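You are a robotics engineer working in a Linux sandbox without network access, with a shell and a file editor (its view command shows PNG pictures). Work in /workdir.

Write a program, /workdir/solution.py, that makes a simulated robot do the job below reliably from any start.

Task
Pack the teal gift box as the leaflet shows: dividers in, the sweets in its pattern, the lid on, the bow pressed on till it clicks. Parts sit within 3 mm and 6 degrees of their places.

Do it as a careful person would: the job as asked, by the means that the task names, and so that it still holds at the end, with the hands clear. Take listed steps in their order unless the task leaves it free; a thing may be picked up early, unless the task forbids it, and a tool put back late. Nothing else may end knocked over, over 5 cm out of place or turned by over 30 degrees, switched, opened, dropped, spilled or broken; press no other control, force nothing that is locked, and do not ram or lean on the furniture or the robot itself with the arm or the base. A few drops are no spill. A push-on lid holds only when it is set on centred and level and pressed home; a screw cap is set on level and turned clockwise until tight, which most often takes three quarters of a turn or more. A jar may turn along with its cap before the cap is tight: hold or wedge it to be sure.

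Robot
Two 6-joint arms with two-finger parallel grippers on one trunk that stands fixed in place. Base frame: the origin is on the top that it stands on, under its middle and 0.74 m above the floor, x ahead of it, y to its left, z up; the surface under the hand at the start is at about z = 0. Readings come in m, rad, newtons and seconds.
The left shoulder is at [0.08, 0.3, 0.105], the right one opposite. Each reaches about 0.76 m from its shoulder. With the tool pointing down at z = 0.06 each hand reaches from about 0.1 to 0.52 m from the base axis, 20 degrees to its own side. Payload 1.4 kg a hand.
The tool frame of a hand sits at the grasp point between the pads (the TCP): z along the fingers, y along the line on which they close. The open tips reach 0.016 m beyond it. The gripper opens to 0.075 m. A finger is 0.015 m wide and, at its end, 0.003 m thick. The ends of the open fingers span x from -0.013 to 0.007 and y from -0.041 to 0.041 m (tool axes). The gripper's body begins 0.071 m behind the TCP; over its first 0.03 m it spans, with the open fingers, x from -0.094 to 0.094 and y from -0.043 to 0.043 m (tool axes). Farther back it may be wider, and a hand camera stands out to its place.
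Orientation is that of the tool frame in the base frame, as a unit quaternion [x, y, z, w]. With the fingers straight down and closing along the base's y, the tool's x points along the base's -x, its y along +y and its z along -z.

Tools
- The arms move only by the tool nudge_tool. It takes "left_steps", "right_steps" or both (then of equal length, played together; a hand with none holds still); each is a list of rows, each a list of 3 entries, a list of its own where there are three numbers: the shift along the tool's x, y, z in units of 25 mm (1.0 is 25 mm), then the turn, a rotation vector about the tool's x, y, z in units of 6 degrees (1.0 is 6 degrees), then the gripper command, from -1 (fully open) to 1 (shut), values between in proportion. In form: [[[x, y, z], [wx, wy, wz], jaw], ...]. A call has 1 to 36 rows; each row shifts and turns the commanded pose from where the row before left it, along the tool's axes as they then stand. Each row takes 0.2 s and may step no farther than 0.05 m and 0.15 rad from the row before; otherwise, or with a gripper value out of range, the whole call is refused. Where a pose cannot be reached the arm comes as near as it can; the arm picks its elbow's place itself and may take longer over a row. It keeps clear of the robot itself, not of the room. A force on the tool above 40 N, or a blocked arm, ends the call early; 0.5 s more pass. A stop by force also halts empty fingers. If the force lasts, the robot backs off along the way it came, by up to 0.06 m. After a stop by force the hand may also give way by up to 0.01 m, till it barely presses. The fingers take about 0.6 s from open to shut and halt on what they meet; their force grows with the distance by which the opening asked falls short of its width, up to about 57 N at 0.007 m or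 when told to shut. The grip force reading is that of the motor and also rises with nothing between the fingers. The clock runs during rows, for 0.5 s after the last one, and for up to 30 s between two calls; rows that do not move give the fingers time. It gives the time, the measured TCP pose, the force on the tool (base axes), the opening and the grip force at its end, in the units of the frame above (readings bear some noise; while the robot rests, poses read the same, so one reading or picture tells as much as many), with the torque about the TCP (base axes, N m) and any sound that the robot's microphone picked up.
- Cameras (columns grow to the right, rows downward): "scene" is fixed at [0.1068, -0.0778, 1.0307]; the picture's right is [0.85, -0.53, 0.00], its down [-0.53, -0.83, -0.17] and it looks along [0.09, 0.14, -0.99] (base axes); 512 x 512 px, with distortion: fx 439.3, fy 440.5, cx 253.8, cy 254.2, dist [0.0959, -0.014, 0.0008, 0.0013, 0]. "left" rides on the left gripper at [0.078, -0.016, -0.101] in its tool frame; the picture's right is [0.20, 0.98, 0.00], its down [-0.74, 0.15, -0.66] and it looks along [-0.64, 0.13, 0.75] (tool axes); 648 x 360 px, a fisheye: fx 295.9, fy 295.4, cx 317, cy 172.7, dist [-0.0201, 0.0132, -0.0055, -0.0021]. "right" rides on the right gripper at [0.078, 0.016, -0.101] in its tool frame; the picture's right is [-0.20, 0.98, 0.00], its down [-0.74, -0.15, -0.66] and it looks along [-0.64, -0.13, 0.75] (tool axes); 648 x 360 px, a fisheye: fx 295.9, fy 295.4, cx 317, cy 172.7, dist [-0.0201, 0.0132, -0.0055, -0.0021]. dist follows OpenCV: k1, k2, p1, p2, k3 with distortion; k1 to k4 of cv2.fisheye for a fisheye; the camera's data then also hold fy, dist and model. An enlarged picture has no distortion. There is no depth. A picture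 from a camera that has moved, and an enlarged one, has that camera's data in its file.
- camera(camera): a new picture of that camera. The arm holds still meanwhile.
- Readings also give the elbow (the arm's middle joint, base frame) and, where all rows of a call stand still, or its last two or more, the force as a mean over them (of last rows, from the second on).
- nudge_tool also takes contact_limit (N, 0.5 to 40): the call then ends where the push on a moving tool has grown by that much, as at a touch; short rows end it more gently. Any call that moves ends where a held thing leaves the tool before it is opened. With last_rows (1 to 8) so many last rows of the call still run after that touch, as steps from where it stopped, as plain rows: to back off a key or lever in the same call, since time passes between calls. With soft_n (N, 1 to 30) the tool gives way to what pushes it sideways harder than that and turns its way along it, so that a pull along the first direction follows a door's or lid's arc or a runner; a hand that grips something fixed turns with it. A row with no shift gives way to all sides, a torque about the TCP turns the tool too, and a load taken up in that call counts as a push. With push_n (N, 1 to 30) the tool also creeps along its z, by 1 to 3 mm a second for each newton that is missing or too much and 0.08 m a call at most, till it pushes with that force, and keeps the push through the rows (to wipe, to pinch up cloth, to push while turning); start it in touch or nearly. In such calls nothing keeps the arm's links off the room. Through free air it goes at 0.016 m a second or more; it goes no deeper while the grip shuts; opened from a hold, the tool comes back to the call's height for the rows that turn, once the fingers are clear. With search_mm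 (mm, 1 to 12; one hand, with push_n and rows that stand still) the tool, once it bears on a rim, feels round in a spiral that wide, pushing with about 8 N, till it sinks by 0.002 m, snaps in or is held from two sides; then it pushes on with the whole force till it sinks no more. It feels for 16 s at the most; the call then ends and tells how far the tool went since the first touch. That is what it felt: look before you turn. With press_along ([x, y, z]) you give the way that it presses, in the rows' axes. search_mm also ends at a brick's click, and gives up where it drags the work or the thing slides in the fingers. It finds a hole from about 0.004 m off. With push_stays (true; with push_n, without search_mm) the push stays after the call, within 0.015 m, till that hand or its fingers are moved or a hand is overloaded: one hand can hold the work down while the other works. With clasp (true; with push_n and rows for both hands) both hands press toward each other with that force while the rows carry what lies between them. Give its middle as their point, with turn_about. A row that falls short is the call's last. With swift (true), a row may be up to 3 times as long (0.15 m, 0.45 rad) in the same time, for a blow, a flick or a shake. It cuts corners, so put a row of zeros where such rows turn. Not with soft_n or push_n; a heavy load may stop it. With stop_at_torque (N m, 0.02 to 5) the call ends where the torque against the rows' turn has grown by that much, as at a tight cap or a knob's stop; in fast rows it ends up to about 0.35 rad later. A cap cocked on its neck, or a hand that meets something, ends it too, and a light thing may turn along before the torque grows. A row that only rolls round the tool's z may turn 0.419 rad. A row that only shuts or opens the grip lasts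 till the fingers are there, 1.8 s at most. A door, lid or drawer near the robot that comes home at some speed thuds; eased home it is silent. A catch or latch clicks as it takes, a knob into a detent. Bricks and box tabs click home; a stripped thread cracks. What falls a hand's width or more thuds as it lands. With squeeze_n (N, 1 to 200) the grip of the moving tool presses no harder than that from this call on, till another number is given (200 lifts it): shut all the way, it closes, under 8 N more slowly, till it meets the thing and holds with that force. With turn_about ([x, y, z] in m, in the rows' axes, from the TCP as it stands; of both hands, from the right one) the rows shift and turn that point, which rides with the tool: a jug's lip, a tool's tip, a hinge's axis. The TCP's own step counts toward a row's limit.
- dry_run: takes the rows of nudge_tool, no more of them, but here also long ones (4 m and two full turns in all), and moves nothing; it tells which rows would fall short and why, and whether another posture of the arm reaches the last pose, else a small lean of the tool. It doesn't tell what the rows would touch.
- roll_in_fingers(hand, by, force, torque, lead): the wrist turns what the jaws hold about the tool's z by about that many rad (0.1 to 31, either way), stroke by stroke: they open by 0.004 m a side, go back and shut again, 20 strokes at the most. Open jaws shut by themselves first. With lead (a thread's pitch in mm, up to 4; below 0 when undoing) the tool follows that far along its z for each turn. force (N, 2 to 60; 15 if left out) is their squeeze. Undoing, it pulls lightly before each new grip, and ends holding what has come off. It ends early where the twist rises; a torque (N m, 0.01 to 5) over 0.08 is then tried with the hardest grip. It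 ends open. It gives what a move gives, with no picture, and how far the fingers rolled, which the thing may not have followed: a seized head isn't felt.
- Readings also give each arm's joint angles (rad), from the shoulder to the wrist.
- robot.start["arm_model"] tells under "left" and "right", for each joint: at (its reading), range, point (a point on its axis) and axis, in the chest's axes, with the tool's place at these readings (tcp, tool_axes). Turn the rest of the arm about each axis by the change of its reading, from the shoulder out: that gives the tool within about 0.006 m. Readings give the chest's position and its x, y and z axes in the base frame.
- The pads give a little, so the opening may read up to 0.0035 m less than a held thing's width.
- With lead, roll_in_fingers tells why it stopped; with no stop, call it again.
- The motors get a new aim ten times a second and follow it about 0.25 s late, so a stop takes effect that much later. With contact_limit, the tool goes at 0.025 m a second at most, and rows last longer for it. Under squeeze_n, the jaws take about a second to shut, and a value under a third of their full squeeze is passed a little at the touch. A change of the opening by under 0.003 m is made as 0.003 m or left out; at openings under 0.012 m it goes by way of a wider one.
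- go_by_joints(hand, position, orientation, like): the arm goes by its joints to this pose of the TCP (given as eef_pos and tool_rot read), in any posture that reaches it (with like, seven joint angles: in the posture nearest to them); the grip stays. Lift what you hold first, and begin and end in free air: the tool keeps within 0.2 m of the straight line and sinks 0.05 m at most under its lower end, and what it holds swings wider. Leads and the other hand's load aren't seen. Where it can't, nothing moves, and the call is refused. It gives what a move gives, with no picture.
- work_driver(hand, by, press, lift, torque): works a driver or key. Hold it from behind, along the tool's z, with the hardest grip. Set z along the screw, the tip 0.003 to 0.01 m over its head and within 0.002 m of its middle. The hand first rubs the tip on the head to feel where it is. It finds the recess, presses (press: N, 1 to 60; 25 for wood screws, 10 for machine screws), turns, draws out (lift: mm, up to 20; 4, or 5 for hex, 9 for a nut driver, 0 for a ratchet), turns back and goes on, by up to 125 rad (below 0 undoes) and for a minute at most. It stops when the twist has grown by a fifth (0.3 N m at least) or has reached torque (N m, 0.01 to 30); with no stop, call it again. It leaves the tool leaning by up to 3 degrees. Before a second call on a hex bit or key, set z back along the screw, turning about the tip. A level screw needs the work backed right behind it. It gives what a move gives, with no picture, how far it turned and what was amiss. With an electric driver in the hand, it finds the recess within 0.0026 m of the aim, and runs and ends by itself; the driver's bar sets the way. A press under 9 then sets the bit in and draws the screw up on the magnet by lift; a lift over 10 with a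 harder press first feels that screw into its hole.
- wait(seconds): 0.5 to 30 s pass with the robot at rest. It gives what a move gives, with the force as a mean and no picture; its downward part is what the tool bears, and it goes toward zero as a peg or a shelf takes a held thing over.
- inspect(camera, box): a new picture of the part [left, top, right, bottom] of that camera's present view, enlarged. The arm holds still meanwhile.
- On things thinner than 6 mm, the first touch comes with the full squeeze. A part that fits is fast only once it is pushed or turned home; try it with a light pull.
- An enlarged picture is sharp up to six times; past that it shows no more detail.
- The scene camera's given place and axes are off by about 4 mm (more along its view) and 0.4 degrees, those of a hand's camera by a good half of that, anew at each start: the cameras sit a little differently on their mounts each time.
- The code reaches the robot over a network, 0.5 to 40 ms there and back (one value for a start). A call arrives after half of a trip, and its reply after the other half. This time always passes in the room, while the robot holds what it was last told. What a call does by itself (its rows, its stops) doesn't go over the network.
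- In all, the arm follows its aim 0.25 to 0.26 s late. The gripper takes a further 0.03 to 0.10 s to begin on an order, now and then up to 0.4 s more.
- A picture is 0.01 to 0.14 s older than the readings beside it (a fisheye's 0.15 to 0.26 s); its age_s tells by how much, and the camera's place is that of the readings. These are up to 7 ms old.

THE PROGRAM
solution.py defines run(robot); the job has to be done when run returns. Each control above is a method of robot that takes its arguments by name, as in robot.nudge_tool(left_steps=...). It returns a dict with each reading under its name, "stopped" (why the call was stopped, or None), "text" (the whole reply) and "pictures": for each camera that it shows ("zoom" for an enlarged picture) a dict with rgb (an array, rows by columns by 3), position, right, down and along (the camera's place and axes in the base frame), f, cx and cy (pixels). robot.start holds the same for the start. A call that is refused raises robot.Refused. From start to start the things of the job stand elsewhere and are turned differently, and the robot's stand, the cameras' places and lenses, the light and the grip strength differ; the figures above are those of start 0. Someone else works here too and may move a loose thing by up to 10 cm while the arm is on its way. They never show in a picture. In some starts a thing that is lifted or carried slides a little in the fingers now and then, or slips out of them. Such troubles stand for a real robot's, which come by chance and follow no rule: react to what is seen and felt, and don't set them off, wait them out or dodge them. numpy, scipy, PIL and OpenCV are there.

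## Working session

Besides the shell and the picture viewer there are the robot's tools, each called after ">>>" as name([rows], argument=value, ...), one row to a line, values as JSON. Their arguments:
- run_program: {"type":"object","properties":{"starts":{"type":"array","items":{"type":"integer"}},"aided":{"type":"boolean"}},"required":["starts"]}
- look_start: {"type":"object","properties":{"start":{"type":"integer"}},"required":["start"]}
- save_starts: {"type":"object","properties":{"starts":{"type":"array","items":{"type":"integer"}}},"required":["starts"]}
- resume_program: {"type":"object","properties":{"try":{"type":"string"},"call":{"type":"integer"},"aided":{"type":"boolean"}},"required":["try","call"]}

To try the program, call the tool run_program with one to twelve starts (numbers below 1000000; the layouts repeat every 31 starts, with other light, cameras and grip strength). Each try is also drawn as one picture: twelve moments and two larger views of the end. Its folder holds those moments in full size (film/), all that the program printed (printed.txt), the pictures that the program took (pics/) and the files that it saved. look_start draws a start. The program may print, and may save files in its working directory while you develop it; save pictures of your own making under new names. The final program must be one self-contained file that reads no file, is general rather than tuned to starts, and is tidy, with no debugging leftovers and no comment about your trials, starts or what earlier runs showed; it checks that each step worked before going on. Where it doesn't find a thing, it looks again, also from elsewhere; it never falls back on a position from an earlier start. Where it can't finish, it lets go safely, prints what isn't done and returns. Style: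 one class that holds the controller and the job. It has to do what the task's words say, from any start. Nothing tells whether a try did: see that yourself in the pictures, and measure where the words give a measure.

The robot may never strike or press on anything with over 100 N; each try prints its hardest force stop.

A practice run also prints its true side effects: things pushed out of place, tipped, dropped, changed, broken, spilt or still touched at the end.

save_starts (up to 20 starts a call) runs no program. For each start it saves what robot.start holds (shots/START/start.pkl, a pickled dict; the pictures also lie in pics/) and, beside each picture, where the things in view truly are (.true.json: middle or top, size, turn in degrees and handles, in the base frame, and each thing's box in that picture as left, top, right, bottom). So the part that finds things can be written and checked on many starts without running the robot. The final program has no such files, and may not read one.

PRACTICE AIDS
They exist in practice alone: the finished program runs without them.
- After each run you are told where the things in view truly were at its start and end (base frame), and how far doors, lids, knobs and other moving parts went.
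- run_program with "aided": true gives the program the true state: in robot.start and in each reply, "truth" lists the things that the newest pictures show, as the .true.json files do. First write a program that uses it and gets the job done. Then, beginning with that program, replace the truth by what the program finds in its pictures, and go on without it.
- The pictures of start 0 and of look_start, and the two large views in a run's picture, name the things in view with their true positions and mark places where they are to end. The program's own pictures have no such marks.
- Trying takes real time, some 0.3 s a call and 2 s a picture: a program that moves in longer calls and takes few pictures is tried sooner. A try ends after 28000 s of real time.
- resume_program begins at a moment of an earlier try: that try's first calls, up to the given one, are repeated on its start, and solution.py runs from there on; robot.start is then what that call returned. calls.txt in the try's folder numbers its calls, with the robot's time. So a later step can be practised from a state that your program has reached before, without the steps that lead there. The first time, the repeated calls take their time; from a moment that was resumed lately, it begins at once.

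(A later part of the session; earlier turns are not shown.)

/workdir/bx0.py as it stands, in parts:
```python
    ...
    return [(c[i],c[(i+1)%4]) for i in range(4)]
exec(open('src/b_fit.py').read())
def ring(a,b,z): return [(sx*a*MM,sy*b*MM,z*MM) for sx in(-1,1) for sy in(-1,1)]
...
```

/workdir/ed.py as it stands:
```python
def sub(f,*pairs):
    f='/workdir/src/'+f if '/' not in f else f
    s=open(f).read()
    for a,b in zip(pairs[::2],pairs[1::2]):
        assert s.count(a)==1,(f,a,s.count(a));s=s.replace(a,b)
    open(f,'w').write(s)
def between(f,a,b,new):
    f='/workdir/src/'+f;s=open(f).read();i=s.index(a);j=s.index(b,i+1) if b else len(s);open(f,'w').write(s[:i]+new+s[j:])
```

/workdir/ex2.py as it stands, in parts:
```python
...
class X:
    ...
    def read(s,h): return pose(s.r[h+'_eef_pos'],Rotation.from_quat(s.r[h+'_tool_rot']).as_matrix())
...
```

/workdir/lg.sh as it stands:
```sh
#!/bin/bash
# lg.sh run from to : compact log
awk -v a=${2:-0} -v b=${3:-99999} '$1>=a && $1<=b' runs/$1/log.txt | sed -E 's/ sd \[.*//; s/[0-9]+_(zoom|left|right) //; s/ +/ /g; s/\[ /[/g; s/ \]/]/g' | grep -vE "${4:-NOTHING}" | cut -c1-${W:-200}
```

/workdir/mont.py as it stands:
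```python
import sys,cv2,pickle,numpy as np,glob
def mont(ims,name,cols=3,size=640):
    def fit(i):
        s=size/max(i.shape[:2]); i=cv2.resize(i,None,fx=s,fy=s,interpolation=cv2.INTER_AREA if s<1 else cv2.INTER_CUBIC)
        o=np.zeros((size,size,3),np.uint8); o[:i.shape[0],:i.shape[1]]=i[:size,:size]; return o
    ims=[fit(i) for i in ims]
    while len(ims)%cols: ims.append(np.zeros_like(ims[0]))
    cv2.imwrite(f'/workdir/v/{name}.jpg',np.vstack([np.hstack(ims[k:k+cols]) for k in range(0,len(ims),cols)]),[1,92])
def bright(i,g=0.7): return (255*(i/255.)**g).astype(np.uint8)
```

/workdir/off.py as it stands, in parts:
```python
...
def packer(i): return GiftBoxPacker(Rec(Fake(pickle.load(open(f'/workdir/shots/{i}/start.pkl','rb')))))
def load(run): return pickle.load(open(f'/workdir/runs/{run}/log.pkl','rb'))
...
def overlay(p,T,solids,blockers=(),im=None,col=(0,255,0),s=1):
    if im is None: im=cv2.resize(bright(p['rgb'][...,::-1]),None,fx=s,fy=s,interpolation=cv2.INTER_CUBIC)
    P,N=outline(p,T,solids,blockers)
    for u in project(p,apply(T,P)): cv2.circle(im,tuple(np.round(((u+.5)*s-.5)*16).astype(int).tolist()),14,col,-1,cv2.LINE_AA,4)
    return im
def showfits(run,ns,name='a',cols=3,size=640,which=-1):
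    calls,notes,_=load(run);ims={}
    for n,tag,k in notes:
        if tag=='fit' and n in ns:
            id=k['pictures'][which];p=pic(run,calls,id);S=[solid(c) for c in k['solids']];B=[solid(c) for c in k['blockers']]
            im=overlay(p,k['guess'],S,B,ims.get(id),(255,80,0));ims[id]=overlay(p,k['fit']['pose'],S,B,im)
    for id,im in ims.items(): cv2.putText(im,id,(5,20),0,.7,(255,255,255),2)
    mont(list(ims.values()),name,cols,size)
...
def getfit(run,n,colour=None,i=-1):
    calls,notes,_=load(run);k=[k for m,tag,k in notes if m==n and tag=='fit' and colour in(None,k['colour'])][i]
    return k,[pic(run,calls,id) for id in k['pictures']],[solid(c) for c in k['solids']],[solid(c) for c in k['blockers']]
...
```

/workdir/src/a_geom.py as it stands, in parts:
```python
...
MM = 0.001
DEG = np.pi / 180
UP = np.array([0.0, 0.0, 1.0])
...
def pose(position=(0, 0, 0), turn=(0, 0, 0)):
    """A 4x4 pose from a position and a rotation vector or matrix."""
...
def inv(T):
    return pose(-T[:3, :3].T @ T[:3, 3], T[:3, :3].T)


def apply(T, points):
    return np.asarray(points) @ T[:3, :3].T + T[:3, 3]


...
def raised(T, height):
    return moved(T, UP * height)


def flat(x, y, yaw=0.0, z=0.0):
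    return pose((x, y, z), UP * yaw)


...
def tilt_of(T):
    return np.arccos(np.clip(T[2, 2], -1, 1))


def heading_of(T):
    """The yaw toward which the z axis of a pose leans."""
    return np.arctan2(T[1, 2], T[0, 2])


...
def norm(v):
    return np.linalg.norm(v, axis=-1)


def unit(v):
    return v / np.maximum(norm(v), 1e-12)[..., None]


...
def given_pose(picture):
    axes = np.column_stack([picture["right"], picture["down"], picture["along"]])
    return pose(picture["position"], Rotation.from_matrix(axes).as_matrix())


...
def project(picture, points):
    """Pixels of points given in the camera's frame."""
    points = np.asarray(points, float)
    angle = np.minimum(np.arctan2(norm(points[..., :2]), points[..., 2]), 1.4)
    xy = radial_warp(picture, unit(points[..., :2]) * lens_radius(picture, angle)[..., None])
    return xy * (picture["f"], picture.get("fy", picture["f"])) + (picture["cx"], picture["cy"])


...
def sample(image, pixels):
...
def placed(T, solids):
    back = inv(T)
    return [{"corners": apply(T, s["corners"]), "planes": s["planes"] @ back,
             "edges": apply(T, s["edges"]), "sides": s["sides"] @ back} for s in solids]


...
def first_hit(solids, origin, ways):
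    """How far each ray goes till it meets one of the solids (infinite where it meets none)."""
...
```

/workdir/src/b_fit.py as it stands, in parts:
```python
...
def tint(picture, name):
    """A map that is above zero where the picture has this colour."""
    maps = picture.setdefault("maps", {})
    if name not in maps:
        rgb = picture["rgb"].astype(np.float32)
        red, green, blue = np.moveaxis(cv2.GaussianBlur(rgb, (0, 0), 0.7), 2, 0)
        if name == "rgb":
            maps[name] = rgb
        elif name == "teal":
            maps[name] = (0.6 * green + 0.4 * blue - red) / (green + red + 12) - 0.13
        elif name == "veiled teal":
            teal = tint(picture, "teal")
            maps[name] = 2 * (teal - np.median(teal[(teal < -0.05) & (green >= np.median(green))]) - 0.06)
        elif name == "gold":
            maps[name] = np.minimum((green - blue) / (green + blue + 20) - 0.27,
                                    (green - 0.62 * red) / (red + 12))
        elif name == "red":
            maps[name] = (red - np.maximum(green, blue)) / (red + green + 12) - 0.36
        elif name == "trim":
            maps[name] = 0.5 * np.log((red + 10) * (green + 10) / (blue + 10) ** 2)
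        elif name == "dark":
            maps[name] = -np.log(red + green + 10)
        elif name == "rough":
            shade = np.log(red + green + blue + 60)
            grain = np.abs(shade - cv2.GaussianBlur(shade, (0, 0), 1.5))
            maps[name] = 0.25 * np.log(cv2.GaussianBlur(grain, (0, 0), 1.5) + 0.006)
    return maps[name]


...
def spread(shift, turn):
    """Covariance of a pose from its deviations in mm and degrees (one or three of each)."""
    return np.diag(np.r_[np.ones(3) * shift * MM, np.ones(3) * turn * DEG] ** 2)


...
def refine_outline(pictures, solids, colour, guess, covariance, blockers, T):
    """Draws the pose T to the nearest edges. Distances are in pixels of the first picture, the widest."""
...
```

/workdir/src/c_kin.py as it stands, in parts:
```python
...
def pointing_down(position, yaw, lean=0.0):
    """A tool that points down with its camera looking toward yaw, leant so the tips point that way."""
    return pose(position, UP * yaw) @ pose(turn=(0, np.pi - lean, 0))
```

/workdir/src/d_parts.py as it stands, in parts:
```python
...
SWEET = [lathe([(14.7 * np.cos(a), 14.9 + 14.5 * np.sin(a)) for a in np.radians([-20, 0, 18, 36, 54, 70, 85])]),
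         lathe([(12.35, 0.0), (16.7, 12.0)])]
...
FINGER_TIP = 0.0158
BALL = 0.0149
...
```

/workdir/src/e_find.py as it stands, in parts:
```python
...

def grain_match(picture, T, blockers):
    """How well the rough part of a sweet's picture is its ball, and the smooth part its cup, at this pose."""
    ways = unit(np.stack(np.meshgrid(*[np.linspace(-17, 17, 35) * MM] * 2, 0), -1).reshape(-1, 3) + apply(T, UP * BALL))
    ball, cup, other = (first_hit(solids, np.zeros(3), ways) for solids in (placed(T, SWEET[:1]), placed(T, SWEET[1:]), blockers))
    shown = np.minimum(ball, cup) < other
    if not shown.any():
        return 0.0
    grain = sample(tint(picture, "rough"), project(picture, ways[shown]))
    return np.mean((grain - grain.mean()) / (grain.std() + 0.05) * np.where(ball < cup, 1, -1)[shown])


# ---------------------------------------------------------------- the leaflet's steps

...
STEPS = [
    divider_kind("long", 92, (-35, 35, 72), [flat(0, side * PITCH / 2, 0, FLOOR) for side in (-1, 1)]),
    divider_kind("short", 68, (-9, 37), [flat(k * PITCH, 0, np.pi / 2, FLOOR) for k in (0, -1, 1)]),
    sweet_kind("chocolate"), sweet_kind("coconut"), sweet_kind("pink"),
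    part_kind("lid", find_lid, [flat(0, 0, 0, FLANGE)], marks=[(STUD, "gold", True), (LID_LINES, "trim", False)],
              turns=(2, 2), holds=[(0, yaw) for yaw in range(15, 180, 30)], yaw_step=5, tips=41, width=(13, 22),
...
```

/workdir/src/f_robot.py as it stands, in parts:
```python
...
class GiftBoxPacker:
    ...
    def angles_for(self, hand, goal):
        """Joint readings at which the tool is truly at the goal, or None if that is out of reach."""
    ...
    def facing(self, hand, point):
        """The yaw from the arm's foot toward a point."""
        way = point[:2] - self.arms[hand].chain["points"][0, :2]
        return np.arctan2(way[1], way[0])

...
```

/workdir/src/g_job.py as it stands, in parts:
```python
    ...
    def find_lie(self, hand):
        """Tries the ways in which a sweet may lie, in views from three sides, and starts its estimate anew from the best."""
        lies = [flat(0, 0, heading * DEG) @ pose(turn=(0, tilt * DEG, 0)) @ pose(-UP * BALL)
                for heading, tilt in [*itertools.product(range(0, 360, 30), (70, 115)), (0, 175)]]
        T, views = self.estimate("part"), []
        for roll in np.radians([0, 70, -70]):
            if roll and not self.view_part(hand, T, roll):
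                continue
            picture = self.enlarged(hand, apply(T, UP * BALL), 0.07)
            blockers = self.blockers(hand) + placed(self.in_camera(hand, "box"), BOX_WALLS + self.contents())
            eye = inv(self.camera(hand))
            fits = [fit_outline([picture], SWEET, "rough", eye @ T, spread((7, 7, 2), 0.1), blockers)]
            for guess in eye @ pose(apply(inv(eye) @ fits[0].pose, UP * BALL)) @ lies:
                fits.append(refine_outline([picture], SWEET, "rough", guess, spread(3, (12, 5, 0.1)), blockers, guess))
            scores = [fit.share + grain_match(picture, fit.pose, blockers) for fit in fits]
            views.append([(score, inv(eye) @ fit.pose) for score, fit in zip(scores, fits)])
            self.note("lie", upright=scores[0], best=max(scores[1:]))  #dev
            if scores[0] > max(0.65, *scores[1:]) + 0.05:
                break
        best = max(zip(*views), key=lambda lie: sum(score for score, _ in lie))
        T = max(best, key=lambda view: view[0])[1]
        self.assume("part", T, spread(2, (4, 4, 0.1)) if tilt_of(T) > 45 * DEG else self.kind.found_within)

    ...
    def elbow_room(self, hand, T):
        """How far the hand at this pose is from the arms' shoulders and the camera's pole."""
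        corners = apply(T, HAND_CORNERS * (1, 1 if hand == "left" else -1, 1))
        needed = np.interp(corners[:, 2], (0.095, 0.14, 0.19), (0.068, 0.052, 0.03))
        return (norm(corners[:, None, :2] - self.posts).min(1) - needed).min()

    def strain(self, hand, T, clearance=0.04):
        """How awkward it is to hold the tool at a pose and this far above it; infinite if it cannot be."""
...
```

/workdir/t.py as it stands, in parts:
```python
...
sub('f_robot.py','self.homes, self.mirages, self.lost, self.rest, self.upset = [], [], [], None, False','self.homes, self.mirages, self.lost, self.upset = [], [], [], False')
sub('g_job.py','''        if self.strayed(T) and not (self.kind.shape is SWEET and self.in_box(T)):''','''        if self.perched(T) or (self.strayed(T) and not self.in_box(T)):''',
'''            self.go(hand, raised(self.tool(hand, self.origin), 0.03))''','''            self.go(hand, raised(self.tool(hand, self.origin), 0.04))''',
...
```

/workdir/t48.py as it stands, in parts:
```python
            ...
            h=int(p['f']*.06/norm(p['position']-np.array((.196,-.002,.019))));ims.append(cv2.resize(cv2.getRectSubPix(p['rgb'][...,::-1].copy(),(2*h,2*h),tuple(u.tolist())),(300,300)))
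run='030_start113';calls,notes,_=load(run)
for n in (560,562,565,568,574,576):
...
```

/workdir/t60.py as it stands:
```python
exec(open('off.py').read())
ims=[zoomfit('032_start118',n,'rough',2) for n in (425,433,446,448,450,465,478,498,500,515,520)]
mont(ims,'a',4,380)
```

```bash
cd /workdir && cat > t63.py <<'E'
exec(open('off.py').read())
def corner(p,s):
    g=np.log(p['rgb'].astype(np.float32).sum(2)+60);g=cv2.GaussianBlur(g,(0,0),s)
    gx,gy=cv2.Sobel(g,-1,1,0)/8,cv2.Sobel(g,-1,0,1)/8
    a,b,c=(cv2.GaussianBlur(m,(0,0),4) for m in(gx*gx,gx*gy,gy*gy))
    return np.sqrt(np.maximum(0,(a+c)/2-np.sqrt(((a-c)/2)**2+b*b)))
def first(run,n): return min(m for m,t,k in load(run)[1] if t=='fit' and k['colour']=='rough' and m>=n)
J=[('033_start119',552),('033_start120',452),('033_start119',288),('033_start105',528),('032_start118',446),('032_start116',737),('030_start113',569),('030_start113',380)]
ims=[];ms=[]
for run,n in J:
    n=first(run,n);k,P,S,B=getfit(run,n,'rough');p=P[-1];u=project(p,apply(k['fit']['pose'],UP*BALL));h=p['f']*.026/norm(k['fit']['pose'][:3,3])
    cut=lambda im:cv2.getRectSubPix(im,(int(2*h),)*2,tuple(u.tolist()))
    ims.append(cut(bright(p['rgb'][...,::-1].copy())));ms.append(cv2.applyColorMap(cut(np.clip((np.log(corner(p,.7)+1e-4)+7)*70,0,255).astype(np.uint8)),cv2.COLORMAP_JET));print(int(2*h),'%.2f'%k['fit']['share'],end='; ')
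mont(ims[:4]+ms[:4]+ims[4:]+ms[4:],'a',4,300)
E
python t63.py; W=200 ./lg.sh 033_start120 715 750 creep; grep -n "mean()" src/*.py
```

```text
178 0.95; 180 0.89; 177 0.78; 178 0.94; 178 0.87; 201 0.97; 205 0.95; 189 0.94; 715 t1382 pushing F=[2.2, -2.3, 10.3] drift=[-0.7 0.4 -0.8 0.1 0.2 -0.]
716 t1384 pressed miss=[-0.4 0.1 0.1] F=-0.4 clicked=False
721 t1390 fit veiled teal share 0.98 n 304 d [0.2 0.3 -0.1] [0.1 -0.1 0.]
722 t1390 fit gold share 0.98 n 64 d [0.1 0.5 -0.] [0. 0. -0.1]
722 t1390 fit trim share 0.88 n 392 d [-0. -0.2 0.3] [0.2 -0.2 -0.4]
722 t1390 check miss=[0.1 -0.3 0.2] tilt=0.257
722 t1390 search name=bow looks=1 found=[[152.0, 239.0]]
722 t1390 search name=bow looks=1 found=[[152.0, 239.0]]
722 t1390 plan kind=bow hand=left cost=0.902 grasp=[2.3 0. 19.9] [-0. -161. -0.] source=[151.8 239.3 0.] [0. 0. 0.] index=[0. 0.]
725 t1402 fit red share 0.77 n 159 d [0.1 0. -0.4] [-0.2 0.2 0.2]
727 t1408 fit red share 0.15 n 32 d [-1.9 2.4 -0.6] [-0. 0. 0.3]
727 t1408 failed 
727 t1408 search name=bow looks=0 found=[]
736 t1418 search name=bow looks=1 found=[[152.0, 239.0]]
736 t1418 plan kind=bow hand=left cost=5.282 grasp=[-0.2 0. 20.1] [-0. -170. -0.] source=[151.8 239.3 0.] [0. 0. 0.] index=[0. 0.]
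739 t1432 fit red share 0.77 n 155 d [0.3 0.2 0.4] [-0.1 -0. 0.2]
741 t1437 fit red share 0.18 n 39 d [-2.5 2.3 0.] [-0. 0. 0.2]
741 t1437 failed 
741 t1437 search name=bow looks=0 found=[]
750 t1447 search name=bow looks=1 found=[[152.0, 239.0]]
750 t1447 plan kind=bow hand=left cost=9.412 grasp=[-0. 0. 19.8] [0. 180. 0.] source=[151.8 239.3 0.] [0. 0. 0.] index=[0. 0.]
src/e_find.py:152:    return np.mean((grain - grain.mean()) / (grain.std() + 0.05) * np.where(ball < cup, 1, -1)[shown])
```

View /workdir/v/a.jpg

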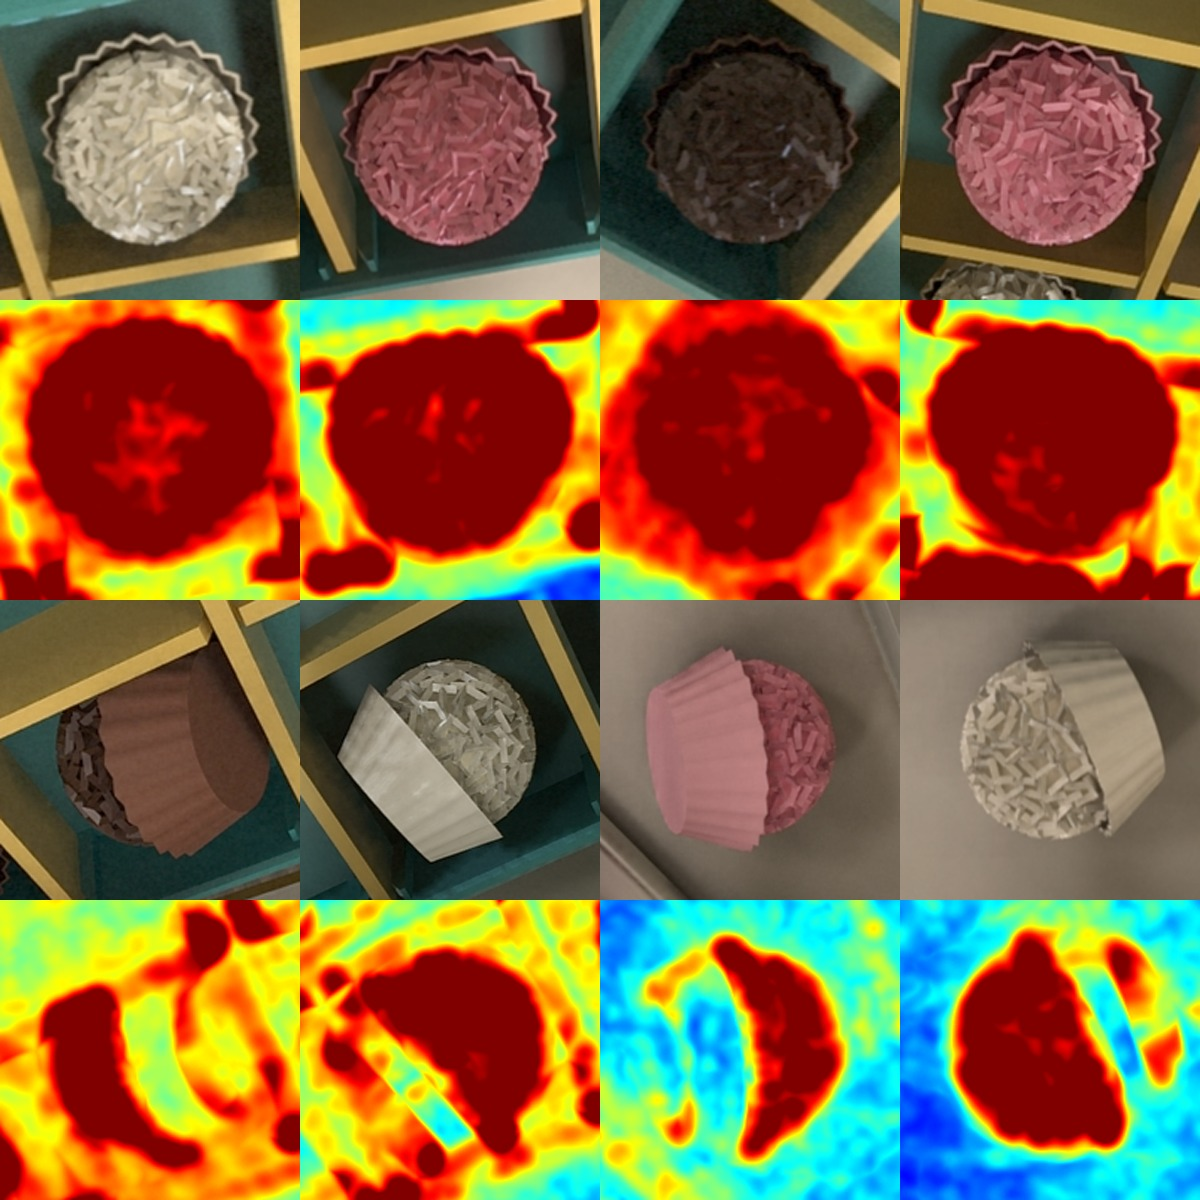

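```bash
cd /workdir && cat > p2.py <<'E'
from ed import *
between('e_find.py','def grain_match(','# ---------------------------------------------------------------- the leaflet','''def grain_mismatch(picture, T, blockers):
    """The share of a sweet at this pose that looks smooth where it should be sprinkled, or the other way round."""
    ways = unit(np.stack(np.meshgrid(*[np.linspace(-17, 17, 35) * MM] * 2, 0), -1).reshape(-1, 3) + apply(T, UP * BALL))
    reach = first_hit(placed(T, SWEET), np.zeros(3), ways)
    shown = reach < first_hit(blockers, np.zeros(3), ways)
    if shown.sum() < 100:
        return 1.0
    grain = sample(tint(picture, "sprinkled"), project(picture, ways[shown]))
    cup = apply(inv(T), ways[shown] * reach[shown, None])[:, 2] < 0.0105
    return np.mean(cup != (grain < min(0.018, 0.4 * np.percentile(grain, 80))))


''')
sub('b_fit.py','''        elif name == "rough":
''','''        elif name == "sprinkled":
            maps[name] = np.sqrt(np.maximum(0, cv2.cornerMinEigenVal(np.log(red + green + blue + 60), 11) / 4))
        elif name == "rough":
''')
sub('g_job.py','fit.share + grain_match(picture, fit.pose, blockers)','fit.share - 1.5 * grain_mismatch(picture, fit.pose, blockers)',
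'if scores[0] > max(0.65, *scores[1:]) + 0.05:','if scores[0] > max(0.45, *scores[1:]) + 0.1:')
E
python p2.py; python build.py; cat > t61.py <<'E'
exec(open('off.py').read())
import time
def test(run,n,label):
    k,P,S,B=getfit(run,n,'rough');p=P[-1];eye=inv(given_pose(p));T=inv(eye)@k['fit']['pose']
    lies=[flat(0,0,h*DEG)@pose(turn=(0,t*DEG,0))@pose(-UP*BALL) for h,t in [(0,0),(0,175)]+[(h,t) for h in range(0,360,30) for t in(70,115)]]
    F=[refine_outline([p],SWEET,'rough',g,spread(3,(12,5,.1) if i else .1),B,g) for i,g in enumerate(eye@pose(apply(T,UP*BALL))@lies)]
    s=np.array([f.share for f in F]);g=np.array([grain_mismatch(p,f.pose,B) for f in F]);sc=s-1.5*g
    d=lambda i:'%d/%d s%.2f m%.2f =%.2f'%(tilt_of(inv(eye)@F[i].pose)/DEG,heading_of(inv(eye)@F[i].pose)/DEG,s[i],g[i],sc[i])
    u=project(p,apply(k['fit']['pose'],UP*BALL)).astype(int)
    print(run[4:],n,label,'| up',d(0)[-17:],'| best other',d(1+sc[1:].argmax()),'| grain %.3f'%np.median(tint(p,'sprinkled')[u[1]-30:u[1]+30,u[0]-30:u[0]+30]))
for run in sorted(glob.glob('runs/03[03]_*')):
    run=run[5:];calls,notes,_=load(run);c=[]
    for i,(n,t,k) in enumerate(notes):
        if t=='plan' and k['kind'] in('chocolate','coconut','pink') and notes[i+1][1]=='fit' and .5<notes[i+1][2]['fit']['share']<.85: c.append((notes[i+1][2]['fit']['share'],notes[i+1][0],k['kind']))
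    for s,n,kind in sorted(c)[:1]: test(run,n,kind[:4])
print()
for run,ns in (('032_start118',(433,446,465,478,493,515)),('032_start116',(737,868)),('030_start113',(380,569))):
    for n in ns: test(run,n,'T')
E
python t61.py
```

```text
1973 lines
start106 626 pink | up 0.72 m0.70 =-0.33 | best other 107/53 s0.86 m0.12 =0.68 | grain 0.004
start109 529 pink | up s0.77 m0.03 =0.72 | best other 61/151 s0.84 m0.02 =0.81 | grain 0.036
start110 314 choc | up s0.85 m0.01 =0.84 | best other 60/125 s0.74 m0.04 =0.68 | grain 0.038
start113 562 pink | up 0.58 m0.64 =-0.39 | best other 106/-26 s0.92 m0.33 =0.42 | grain 0.002
start105 530 pink | up s0.74 m0.07 =0.63 | best other 61/121 s0.56 m0.05 =0.49 | grain 0.031
start112 438 pink | up s0.79 m0.07 =0.69 | best other 67/156 s0.51 m0.09 =0.37 | grain 0.032
start114 596 pink | up s0.78 m0.05 =0.70 | best other 67/-147 s0.49 m0.04 =0.43 | grain 0.032
start119 291 choc | up s0.77 m0.01 =0.76 | best other 53/-152 s0.72 m0.02 =0.68 | grain 0.038
start120 454 pink | up s0.75 m0.05 =0.68 | best other 61/-147 s0.60 m0.04 =0.55 | grain 0.033
start122 550 pink | up s0.75 m0.03 =0.71 | best other 71/171 s0.65 m0.05 =0.57 | grain 0.039
start149 505 pink | up s0.81 m0.08 =0.69 | best other 75/172 s0.58 m0.04 =0.53 | grain 0.044
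start152 588 pink | up s0.79 m0.07 =0.68 | best other 71/129 s0.54 m0.13 =0.34 | grain 0.025

start118 433 T | up 0.44 m0.51 =-0.33 | best other 116/-141 s0.47 m0.32 =-0.01 | grain 0.005
start118 446 T | up 0.64 m0.65 =-0.33 | best other 110/-75 s0.95 m0.12 =0.76 | grain 0.008
start118 465 T | up 0.48 m0.61 =-0.43 | best other 121/-170 s0.61 m0.38 =0.04 | grain 0.005
start118 478 T | up s0.48 m0.20 =0.18 | best other 114/37 s0.94 m0.40 =0.33 | grain 0.008
start118 493 T | up 0.61 m0.52 =-0.17 | best other 110/-69 s0.65 m0.27 =0.25 | grain 0.005
start118 515 T | up 0.55 m0.59 =-0.33 | best other 113/-70 s0.66 m0.24 =0.30 | grain 0.004
start116 737 T | up s0.70 m0.35 =0.18 | best other 112/8 s0.97 m0.11 =0.81 | grain 0.035
start116 868 T | up 0.52 m0.59 =-0.37 | best other 110/-143 s0.81 m0.17 =0.55 | grain 0.006
start113 380 T | up s0.55 m0.31 =0.08 | best other 72/168 s0.95 m0.05 =0.87 | grain 0.039
start113 569 T | up 0.58 m0.58 =-0.28 | best other 104/-25 s0.94 m0.03 =0.90 | grain 0.004
```

```bash
cd /workdir && python - <<'E'
exec(open('off.py').read())
showfits('033_start120',[725,727,741,753,755,769],'a',3,500)
E
```

```text
(no output)
```

View /workdir/v/a.jpg

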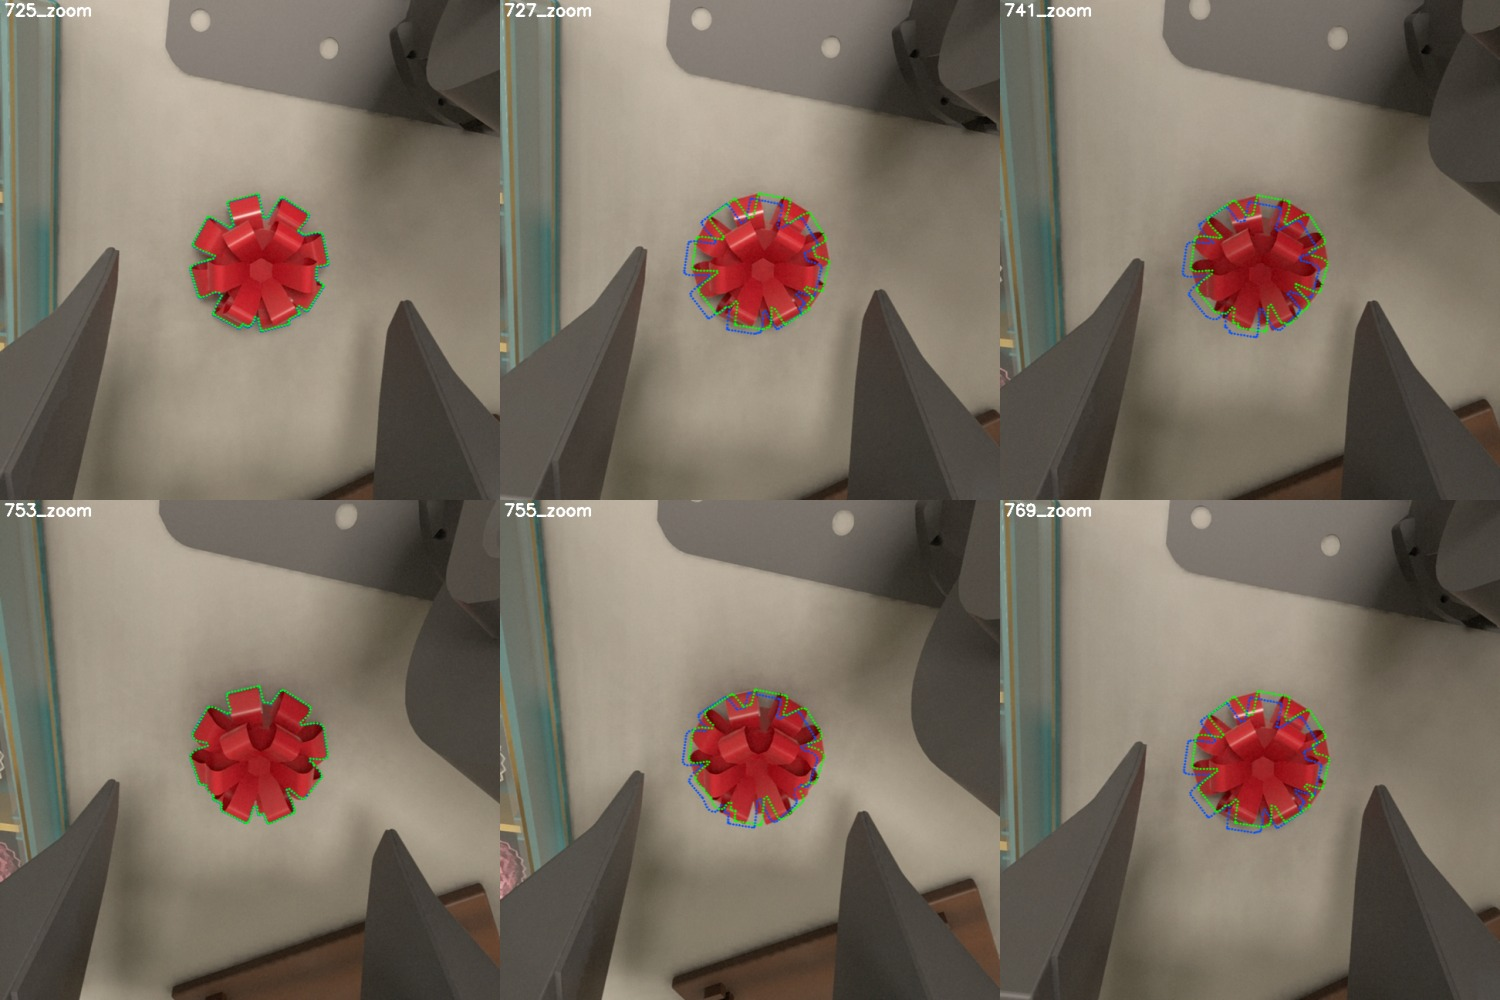

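```bash
cd /workdir && cat > t64.py <<'E'
exec(open('off.py').read())
p=packer(27);p.kind=STEPS[-1]
for xy in((.152,.239),(.15,.27)):
  f=p.facing('left',np.array(xy));print(xy,norm(np.array(xy)-(.06,.3)))
  for lean in(0,10,19,27,-10,-19):
    row=''
    for r in range(-135,136,15):
        T=pointing_down((*xy,.004),f+r*DEG,lean*DEG)@pose((0,0,-FINGER_TIP));s=p.strain('left',T);a=p.angles_for('left',T);b=p.angles_for('left',raised(T,.04))
        row+=' %4s'%('%.1f'%s if s<np.inf else 'e%d'%(p.elbow_room('left',T)*1e3) if p.elbow_room('left',T)<.008 else 'j' if a is None or b is None else 'r')
    print('%3d'%lean,row)
E
python t64.py
```

```text
(0.152, 0.239) 0.11038568747804219
  0  e-34 e-32 e-16 e-22 e-23 e-14   e1 e-24 e-48 e-42 e-18   e7   e1 e-14 e-23 e-22 e-16 e-32 e-34
 10  e-25 e-29 e-20 e-19 e-26 e-22  e-8 e-24 e-53 e-51 e-22   e5  e-8 e-22 e-26 e-19 e-20 e-29 e-25
 19  e-15 e-23 e-21 e-15 e-27 e-28 e-16 e-18 e-45 e-46 e-19   e0 e-16 e-28 e-27 e-15 e-21 e-23 e-15
 27   e-5 e-16 e-20 e-14 e-26 e-32 e-23 e-13 e-38 e-40 e-16  e-6 e-23 e-32 e-26 e-14 e-20 e-16  e-5
-10  e-42 e-32 e-18 e-23 e-18  e-5   e3 e-15 e-26 e-22  e-5  1.1  1.4  e-5 e-18 e-23 e-18 e-32 e-42
-19  e-46 e-30 e-23 e-22 e-12   e2  1.4   e0  e-4   e0  1.3  0.3  0.8   e2 e-12 e-22 e-23 e-30 e-46
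(0.15, 0.27) 0.09486832980505137
  0  e-49 e-45 e-27 e-37 e-38 e-27 e-10 e-29 e-53 e-47 e-22   e1 e-10 e-27 e-38 e-37 e-27 e-45 e-49
 10  e-39 e-44 e-33 e-33 e-42 e-36 e-20 e-23 e-44 e-43 e-21  e-3 e-20 e-36 e-42 e-33 e-33 e-44 e-39
 19  e-28 e-38 e-36 e-27 e-42 e-43 e-29 e-14 e-33 e-33 e-15 e-11 e-29 e-43 e-42 e-27 e-36 e-38 e-28
 27  e-18 e-31 e-35 e-28 e-40 e-47 e-36 e-17 e-25 e-26  e-9 e-17 e-36 e-47 e-40 e-28 e-35 e-31 e-18
-10  e-57 e-42 e-32 e-39 e-32 e-17  e-6 e-26 e-42 e-34 e-15   e5   e0 e-17 e-32 e-39 e-32 e-42 e-57
-19  e-60 e-39 e-38 e-37 e-25  e-9  e-2 e-15 e-20 e-14  e-2  1.2  1.6  e-9 e-25 e-37 e-38 e-39 e-60
```

```bash
cd /workdir && W=220 ./lg.sh 033_start114 342 356 'creep'; W=200 ./lg.sh 033_start114 478 490 'creep'; W=200 ./lg.sh 033_start152 428 442 'creep'; W=200 ./lg.sh 033_start122 666 684 'creep'; W=200 ./lg.sh 033_start105 382 386 'creep'; sed -n '/^def search_outline/,$p' src/b_fit.py
```

```text
342 t760 fit rough share 0.95 n 87 d [-0.1 0.5 -0.2] [-0. 0.1 0.]
342 t760 flavour ok=True rgb=[30.2 17. 11.2 100.]
342 t760 check miss=[-0.5 0.8 -0.1] tilt=0.015 est [70. 47.8 4.9] true [69.3 47.8 20.]
342 t760 search name=chocolate looks=4 found=[[176.0, 291.0], [234.0, -417.0], [255.0, -359.0], [272.0, -306.0], [291.0, -253.0]]
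342 t760 plan kind=chocolate hand=left cost=2.485 grasp=[2.3 0. 31.9] [-0. -161. -0.] source=[176.4 290.8 4.] [0. 0. 30.] index=[-70.5 -47.]
346 t779 fit rough share 0.24 n 25 d [-18.5 -9. -0.] [-0.1 0.3 0.]
346 t779 search name=chocolate looks=4 found=[[234.0, -417.0], [255.0, -359.0], [272.0, -306.0], [291.0, -253.0]]
346 t779 plan kind=chocolate hand=right cost=2.527 grasp=[-4.5 0. 31.4] [0. 153. 0.] source=[290.5 -252.5 4.] [0. 0. 15.] index=[-70.5 -47.]
350 t797 fit rough share 0.08 n 9 d [-6.5 8.4 -1.1] [0.1 0.4 0.]
350 t797 search name=chocolate looks=4 found=[[234.0, -417.0], [255.0, -359.0], [272.0, -306.0]]
350 t797 plan kind=chocolate hand=right cost=2.544 grasp=[-4.5 0. 31.4] [0. 153. 0.] source=[272. -306.5 4.] [0. 0. -15.] index=[-70.5 -47.]
352 t803 fit rough share 0.08 n 9 d [-10.2 -4.7 -1.7] [-0.1 0.5 -0.1]
352 t803 search name=chocolate looks=4 found=[[234.0, -417.0], [255.0, -359.0]]
352 t803 plan kind=chocolate hand=right cost=2.567 grasp=[-4.5 0. 31.4] [0. 153. 0.] source=[233.5 -417. 4.] [0. 0. -60.] index=[-70.5 -47.]
354 t810 fit rough share 0.96 n 105 d [-0.1 7.4 3.] [-0.5 -0.5 -0.]
354 t810 flavour ok=True rgb=[21.1 11.9 7.7 117.]
356 t814 fit rough share 0.98 n 97 d [-0.1 -1.1 0.1] [-0.6 -0.4 0.]
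356 t814 flavour ok=True rgb=[25.7 14.5 9.7 123.]
356 t814 settle miss=[-1.2 0.1 -1.1 -0.2 0.2 0.3] error=1.443
478 t1000 fit rough share 0.94 n 87 d [-0.5 1.2 0.6] [-0. 0.1 -0.]
478 t1000 flavour ok=True rgb=[161.4 140.1 111.4 105.]
478 t1000 check miss=[-0.7 0.3 0.3] tilt=0.035 est [-71.2 0.3 5.3] true [-71.6 1. 20.]
478 t1000 search name=coconut looks=4 found=[[330.0, -322.0], [313.0, -377.0]]
478 t1000 plan kind=coconut hand=right cost=0.013 grasp=[-0. 0. 31.8] [0. 180. 0.] source=[330. -322. 4.] [0. 0. 0.] index=[70.5 0.]
480 t1008 fit rough share 0.98 n 101 d [7.9 3.4 -1.2] [-0. -0.2 -0.1]
480 t1008 flavour ok=True rgb=[174. 151.4 122.4 105.]
482 t1012 fit rough share 0.09 n 8 d [-1.5 -10.4 -0.4] [-0.1 -0.1 -0.]
482 t1012 failed 
482 t1012 search name=coconut looks=0 found=[]
488 t1016 search name=coconut looks=1 found=[]
428 t828 fit rough share 0.96 n 94 d [0.2 0.3 0.8] [-0.1 0.1 0.]
428 t828 flavour ok=True rgb=[182.9 159.5 130.1 120.]
428 t828 check miss=[0.5 1.3 0.4] tilt=0.022 est [-70. 1.3 5.4] true [-69.1 0.4 20.]
428 t828 search name=coconut looks=4 found=[[263.0, -288.0], [280.0, -470.0]]
428 t828 plan kind=coconut hand=right cost=0.165 grasp=[-0. 0. 31.8] [0. 180. 0.] source=[280. -469.6 4.] [0. 0. -45.] index=[70.5 0.]
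430 t836 fit rough share 0.98 n 104 d [0.7 3.5 -0.4] [-0.1 -0.1 0.]
430 t836 flavour ok=True rgb=[171.3 147.8 116.2 124.]
432 t840 fit rough share 0.14 n 12 d [9. -6.2 0.6] [-0.1 -0.1 -0.]
432 t840 failed 
432 t840 search name=coconut looks=0 found=[]
440 t845 search name=coconut looks=1 found=[]
666 t1115 fit rough share 0.93 n 88 d [-0.5 -0.1 0.2] [0. -0. -0.]
666 t1115 flavour ok=True rgb=[163. 71.5 81.3 104.]
666 t1115 check miss=[-0.4 0.2 0.1] tilt=0.042 est [23.1 0.2 5.1] true [23.1 -0.4 20.]
666 t1115 search name=pink looks=1 found=[[406.0, -334.0]]
666 t1115 plan kind=pink hand=right cost=0.312 grasp=[0.2 0. 32.1] [0. 170. 0.] source=[406.2 -334.1 4.] [0. 0. 0.] index=[-23.5 -47.]
668 t1124 fit rough share 0.80 n 85 d [-1.6 0.4 -0.7] [-0.1 0.1 -0.]
668 t1124 flavour ok=True rgb=[123.2 52.3 58.9 91.]
670 t1128 fit rough share 0.26 n 24 d [8.2 -9.5 0.7] [-0.1 -0. 0.]
670 t1128 failed 
670 t1128 search name=pink looks=0 found=[]
678 t1133 search name=pink looks=1 found=[[360.0, -308.0]]
678 t1133 plan kind=pink hand=right cost=0.305 grasp=[0.2 0. 32.1] [0. 170. 0.] source=[360.5 -308. 4.] [0. 0. 0.] index=[-23.5 -47.]
680 t1142 fit rough share 0.98 n 102 d [-1.1 -0.1 0.1] [-0. 0.1 -0.]
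680 t1142 flavour ok=True rgb=[134.5 55.8 63.3 96.]
682 t1145 fit rough share 0.99 n 90 d [0.6 0.1 -0.3] [0. 0. -0.]
682 t1145 flavour ok=True rgb=[143.4 61.5 68.8 110.]
682 t1145 settle miss=[1.5 1.4 -0.1 -0. -0.1 -0.2] error=2.068
684 t1148 fit rough share 0.98 n 90 d [-0.3 -0.1 0.1] [0.1 0.1 0.]
684 t1148 flavour ok=True rgb=[141.5 60.6 68.4 109.]
684 t1148 settle miss=[-0.9 -0.5 0.7 -0.1 0.1 0.3] error=1.12
382 t705 fit rough share 0.87 n 89 d [-0.2 0.1 0.9] [-0.1 -0.1 -0.]
382 t705 flavour ok=True rgb=[173.6 154.8 120.5 127.]
382 t705 check miss=[0.3 0.6 0.5] tilt=0.011 est [70.8 0.6 5.5] true [70.3 -0.2 20.]
382 t705 search name=coconut looks=1 found=[[327.0, -144.0]]
382 t705 plan kind=coconut hand=right cost=0.732 grasp=[-4.5 0. 31.4] [0. 153. 0.] source=[326.5 -144. 4.] [0. 0. 30.] index=[23.5 -47.]
386 t725 fit rough share 0.17 n 17 d [17.5 -12.8 9.2] [-0.3 -0.7 -0.]
386 t725 search name=coconut looks=1 found=[]
def search_outline(picture, solids, colour, guess, covariance, blockers=(), tries=3000):
    """The score and pose, among those that the covariance allows, whose outline suits the picture best."""
    random = np.random.default_rng(1)
    shade, inward = tint(picture, colour), 1.5
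    if colour == "trim":
        shade, inward = 4 * shade, 0
    elif colour not in ("dark", "rough"):
        shade = np.clip(shade, -0.1, 0.1) * 2
    root, centre, T, score = np.linalg.cholesky(covariance), np.zeros(6), guess, np.zeros(1)
    for width, blur in ((1.0, 2.0), (0.5, 1.5), (0.25, 1.0), (0.1, 0.7)):
        points, normals = outline(picture, T, solids, blockers, 6.0)
        if len(points) < 6:
            break
        keep = random.permutation(len(points))[:120]
        points, normals = points[keep], normals[keep]
        base = project(picture, apply(T, points))
        slopes = np.stack([project(picture, apply(stepped(T, 1e-5 * e), points)) - base for e in np.eye(6)])
        draws = random.normal(size=(tries, 6)) * width * random.uniform(0.3, 1.3, (tries, 1))
        draws[0] = 0
        pixels = base + np.tensordot(draws @ root.T, slopes / 1e-5, 1)
        soft = cv2.GaussianBlur(shade, (0, 0), blur)
        drop = sample(soft, pixels - inward * blur * normals) - sample(soft, pixels + (1.5 if inward else 4) * blur * normals)
        score = (np.clip(drop, -0.1, 0.3) * in_view(picture, pixels)).mean(1)
        score -= 0.001 * ((draws + centre) ** 2).sum(1)
        centre = centre + draws[np.argmax(score)]
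        T = stepped(guess, root @ centre)
    return score.max(), T


def search_lengthwise(picture, solids, colour, T, expected, deviation, blockers):
    """The pose T of a thin plate, slid along its x to where it covers most of its colour.

    Seen along its length, such a plate shows too little of its ends for the edges to tell that.
    """
    reach = min(3 * deviation + MM, 0.03)
    half, thickness, height = corners_of(solids).max(0)
    grid = np.meshgrid(np.arange(-half - reach, half + reach, 0.7 * MM) + expected,
                       np.array([-0.6, 0.6]) * thickness, np.linspace(0.1, 0.95, 6) * height)
    points = apply(T, np.stack(grid, -1).reshape(-1, 3))
    points = points[in_view(picture, project(picture, points), 2)]
    points = points[first_hit(blockers, np.zeros(3), unit(points)) > norm(points)]
    shade = tint(picture, colour)
    ground = cv2.morphologyEx(cv2.GaussianBlur(shade, (0, 0), 2.5), cv2.MORPH_OPEN, np.ones((71, 71), np.uint8))
    worth = np.clip(sample(shade - np.maximum(ground, -0.17), project(picture, points)) / 0.04 - 2, -1, 1)
    shifts = np.linspace(-reach, reach, 2 * int(reach / (0.7 * MM)) + 1)
    scores = [worth[np.isfinite(first_hit(solids, inv(T)[:3, 3] - (expected + shift, 0, 0), unit(points) @ T[:3, :3]))].sum()
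              for shift in shifts]
    search_lengthwise.last = (shifts, np.array(scores))  #dev
    return T @ pose((expected + shifts[np.argmax(scores - 3 * (shifts / deviation) ** 2)], 0, 0))
```

```bash
cd /workdir && sed -n '/^def refine_outline/,/^def search_outline/p' src/b_fit.py; sed -n '/^def fit_outline/,/^$/p' src/b_fit.py; sed -n '/^def find_borders/,/^$/p' src/b_fit.py; cat > t65.py <<'E'
exec(open('off.py').read())
ims=[]
for run,n in (('033_start114',482),('033_start152',432),('033_start122',670),('033_start114',350),('033_start114',352),('033_start105',386)):
    k,P,S,B=getfit(run,n,'rough');p=P[-1];im=overlay(p,k['guess'],S,B,None,(255,80,0));ims.append(overlay(p,k['fit']['pose'],S,B,im));print(np.sqrt(np.diag(k['prior']))[:3]*1e3)
mont(ims,'a',3,450)
E
python t65.py
```

```text
def refine_outline(pictures, solids, colour, guess, covariance, blockers, T):
    """Draws the pose T to the nearest edges. Distances are in pixels of the first picture, the widest."""
    slender = np.ptp(corners_of(solids)[:, 1]) < 5 * MM
    prior = np.linalg.inv(covariance)
    information, share, count = np.zeros((6, 6)), 0.0, 0
    grain = 2.5 if colour == "rough" else 1.0
    for reach in grain * np.array([8, 5, 3, 2]):
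        if slender and reach == 3:
            T = search_lengthwise(pictures[0], solids, colour, T, (inv(T) @ guess)[0, 3], covariance[0, 0] ** 0.5, blockers)
        found, expected = [], 0
        for picture in pictures:
            zoom = picture["f"] / pictures[0]["f"]
            points, normals = outline(picture, T, solids, blockers, 4.0 * zoom ** 0.5)
            if len(points) < 3:
                continue
            pixels = project(picture, apply(T, points))
            offset = find_edges(picture, colour, pixels, normals, reach * zoom)
            good = np.isfinite(offset)
            expected += len(points)
            aims = pixels[good] + normals[good] * offset[good, None]
            found.append((picture, points[good], normals[good], aims, zoom ** 0.5))
        if sum(len(f[1]) for f in found) < 6:
            return SimpleNamespace(pose=guess, share=0.0, count=0, information=np.zeros((6, 6)))
        for scale in np.array([0.6, 0.4, 0.25, 0.2]) * reach:
            slopes = np.concatenate([pixel_slopes(p, T, x, n) / z for p, x, n, _, z in found])
            miss = np.concatenate([((a - project(p, apply(T, x))) * n).sum(1) / z for p, x, n, a, z in found])
            weight = 1 / (1 + (miss / scale) ** 2) ** 2 / (0.6 + 0.5 * scale) ** 2
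            information = slopes.T @ (slopes * weight[:, None])
            pull = slopes.T @ (weight * miss) - prior @ step_of(inv(guess) @ T)
            T = stepped(T, np.linalg.solve(information + prior, pull))
        count = int((np.abs(miss) < grain).sum())
        share = count / expected
    return SimpleNamespace(pose=T, share=share, count=count, information=information)


def search_outline(picture, solids, colour, guess, covariance, blockers=(), tries=3000):
def fit_outline(pictures, solids, colour, guess, covariance, blockers=()):
    """Pose of solids in the frame of a camera, from the edges of their colour in its pictures."""
    start = search_outline(pictures[0], solids, colour, guess, covariance, blockers)[1]
    fit = refine_outline(pictures, solids, colour, guess, covariance, blockers, start)
    if fit.share < 0.8:
        other = refine_outline(pictures, solids, colour, guess, covariance, blockers, guess)
        return other if other.share > fit.share + 0.05 else fit
    return fit

def find_borders(picture, pixels, normals, reach):
    """Like find_edges for a thing of any colour: the nearest sharp step with a smooth outside."""
    steps = np.arange(-reach - 1.5, reach + 8.1, 0.5)
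    spots = pixels[:, None] + normals[:, None] * steps[:, None]
    along = normals[:, None, ::-1] * (1, -1)
    shade = np.log(sum(sample(tint(picture, "rgb"), spots + k * along) for k in (-1, 0, 1)) + 60)
    slope = norm(shade[:, 4:] - shade[:, :-4])
    peak = slope[:, 1:-13]
    outside = np.max([slope[:, 7 + k:slope.shape[1] - 7 + k] for k in range(8)], axis=0)
    ends = (peak > 0.07) & (peak >= slope[:, :-14]) & (peak > slope[:, 2:-12]) & (outside < 0.4 * peak)
    bend = np.minimum(slope[:, :-14] - 2 * peak + slope[:, 2:-12], -1e-6)
    middle = steps[3:-15] + np.where(ends, 0.25 * (slope[:, :-14] - slope[:, 2:-12]) / bend, 0)
    best = np.where(ends, np.abs(middle), 1e6).argmin(1)
    return np.where(ends.any(1), middle[np.arange(len(best)), best], np.nan)

[3.9 3.9 1. ]
[3.9 3.9 1.1]
[3.9 3.9 1. ]
[5.8 5.3 2. ]
[5.8 5.4 2. ]
[5.8 5.4 3.9]
```

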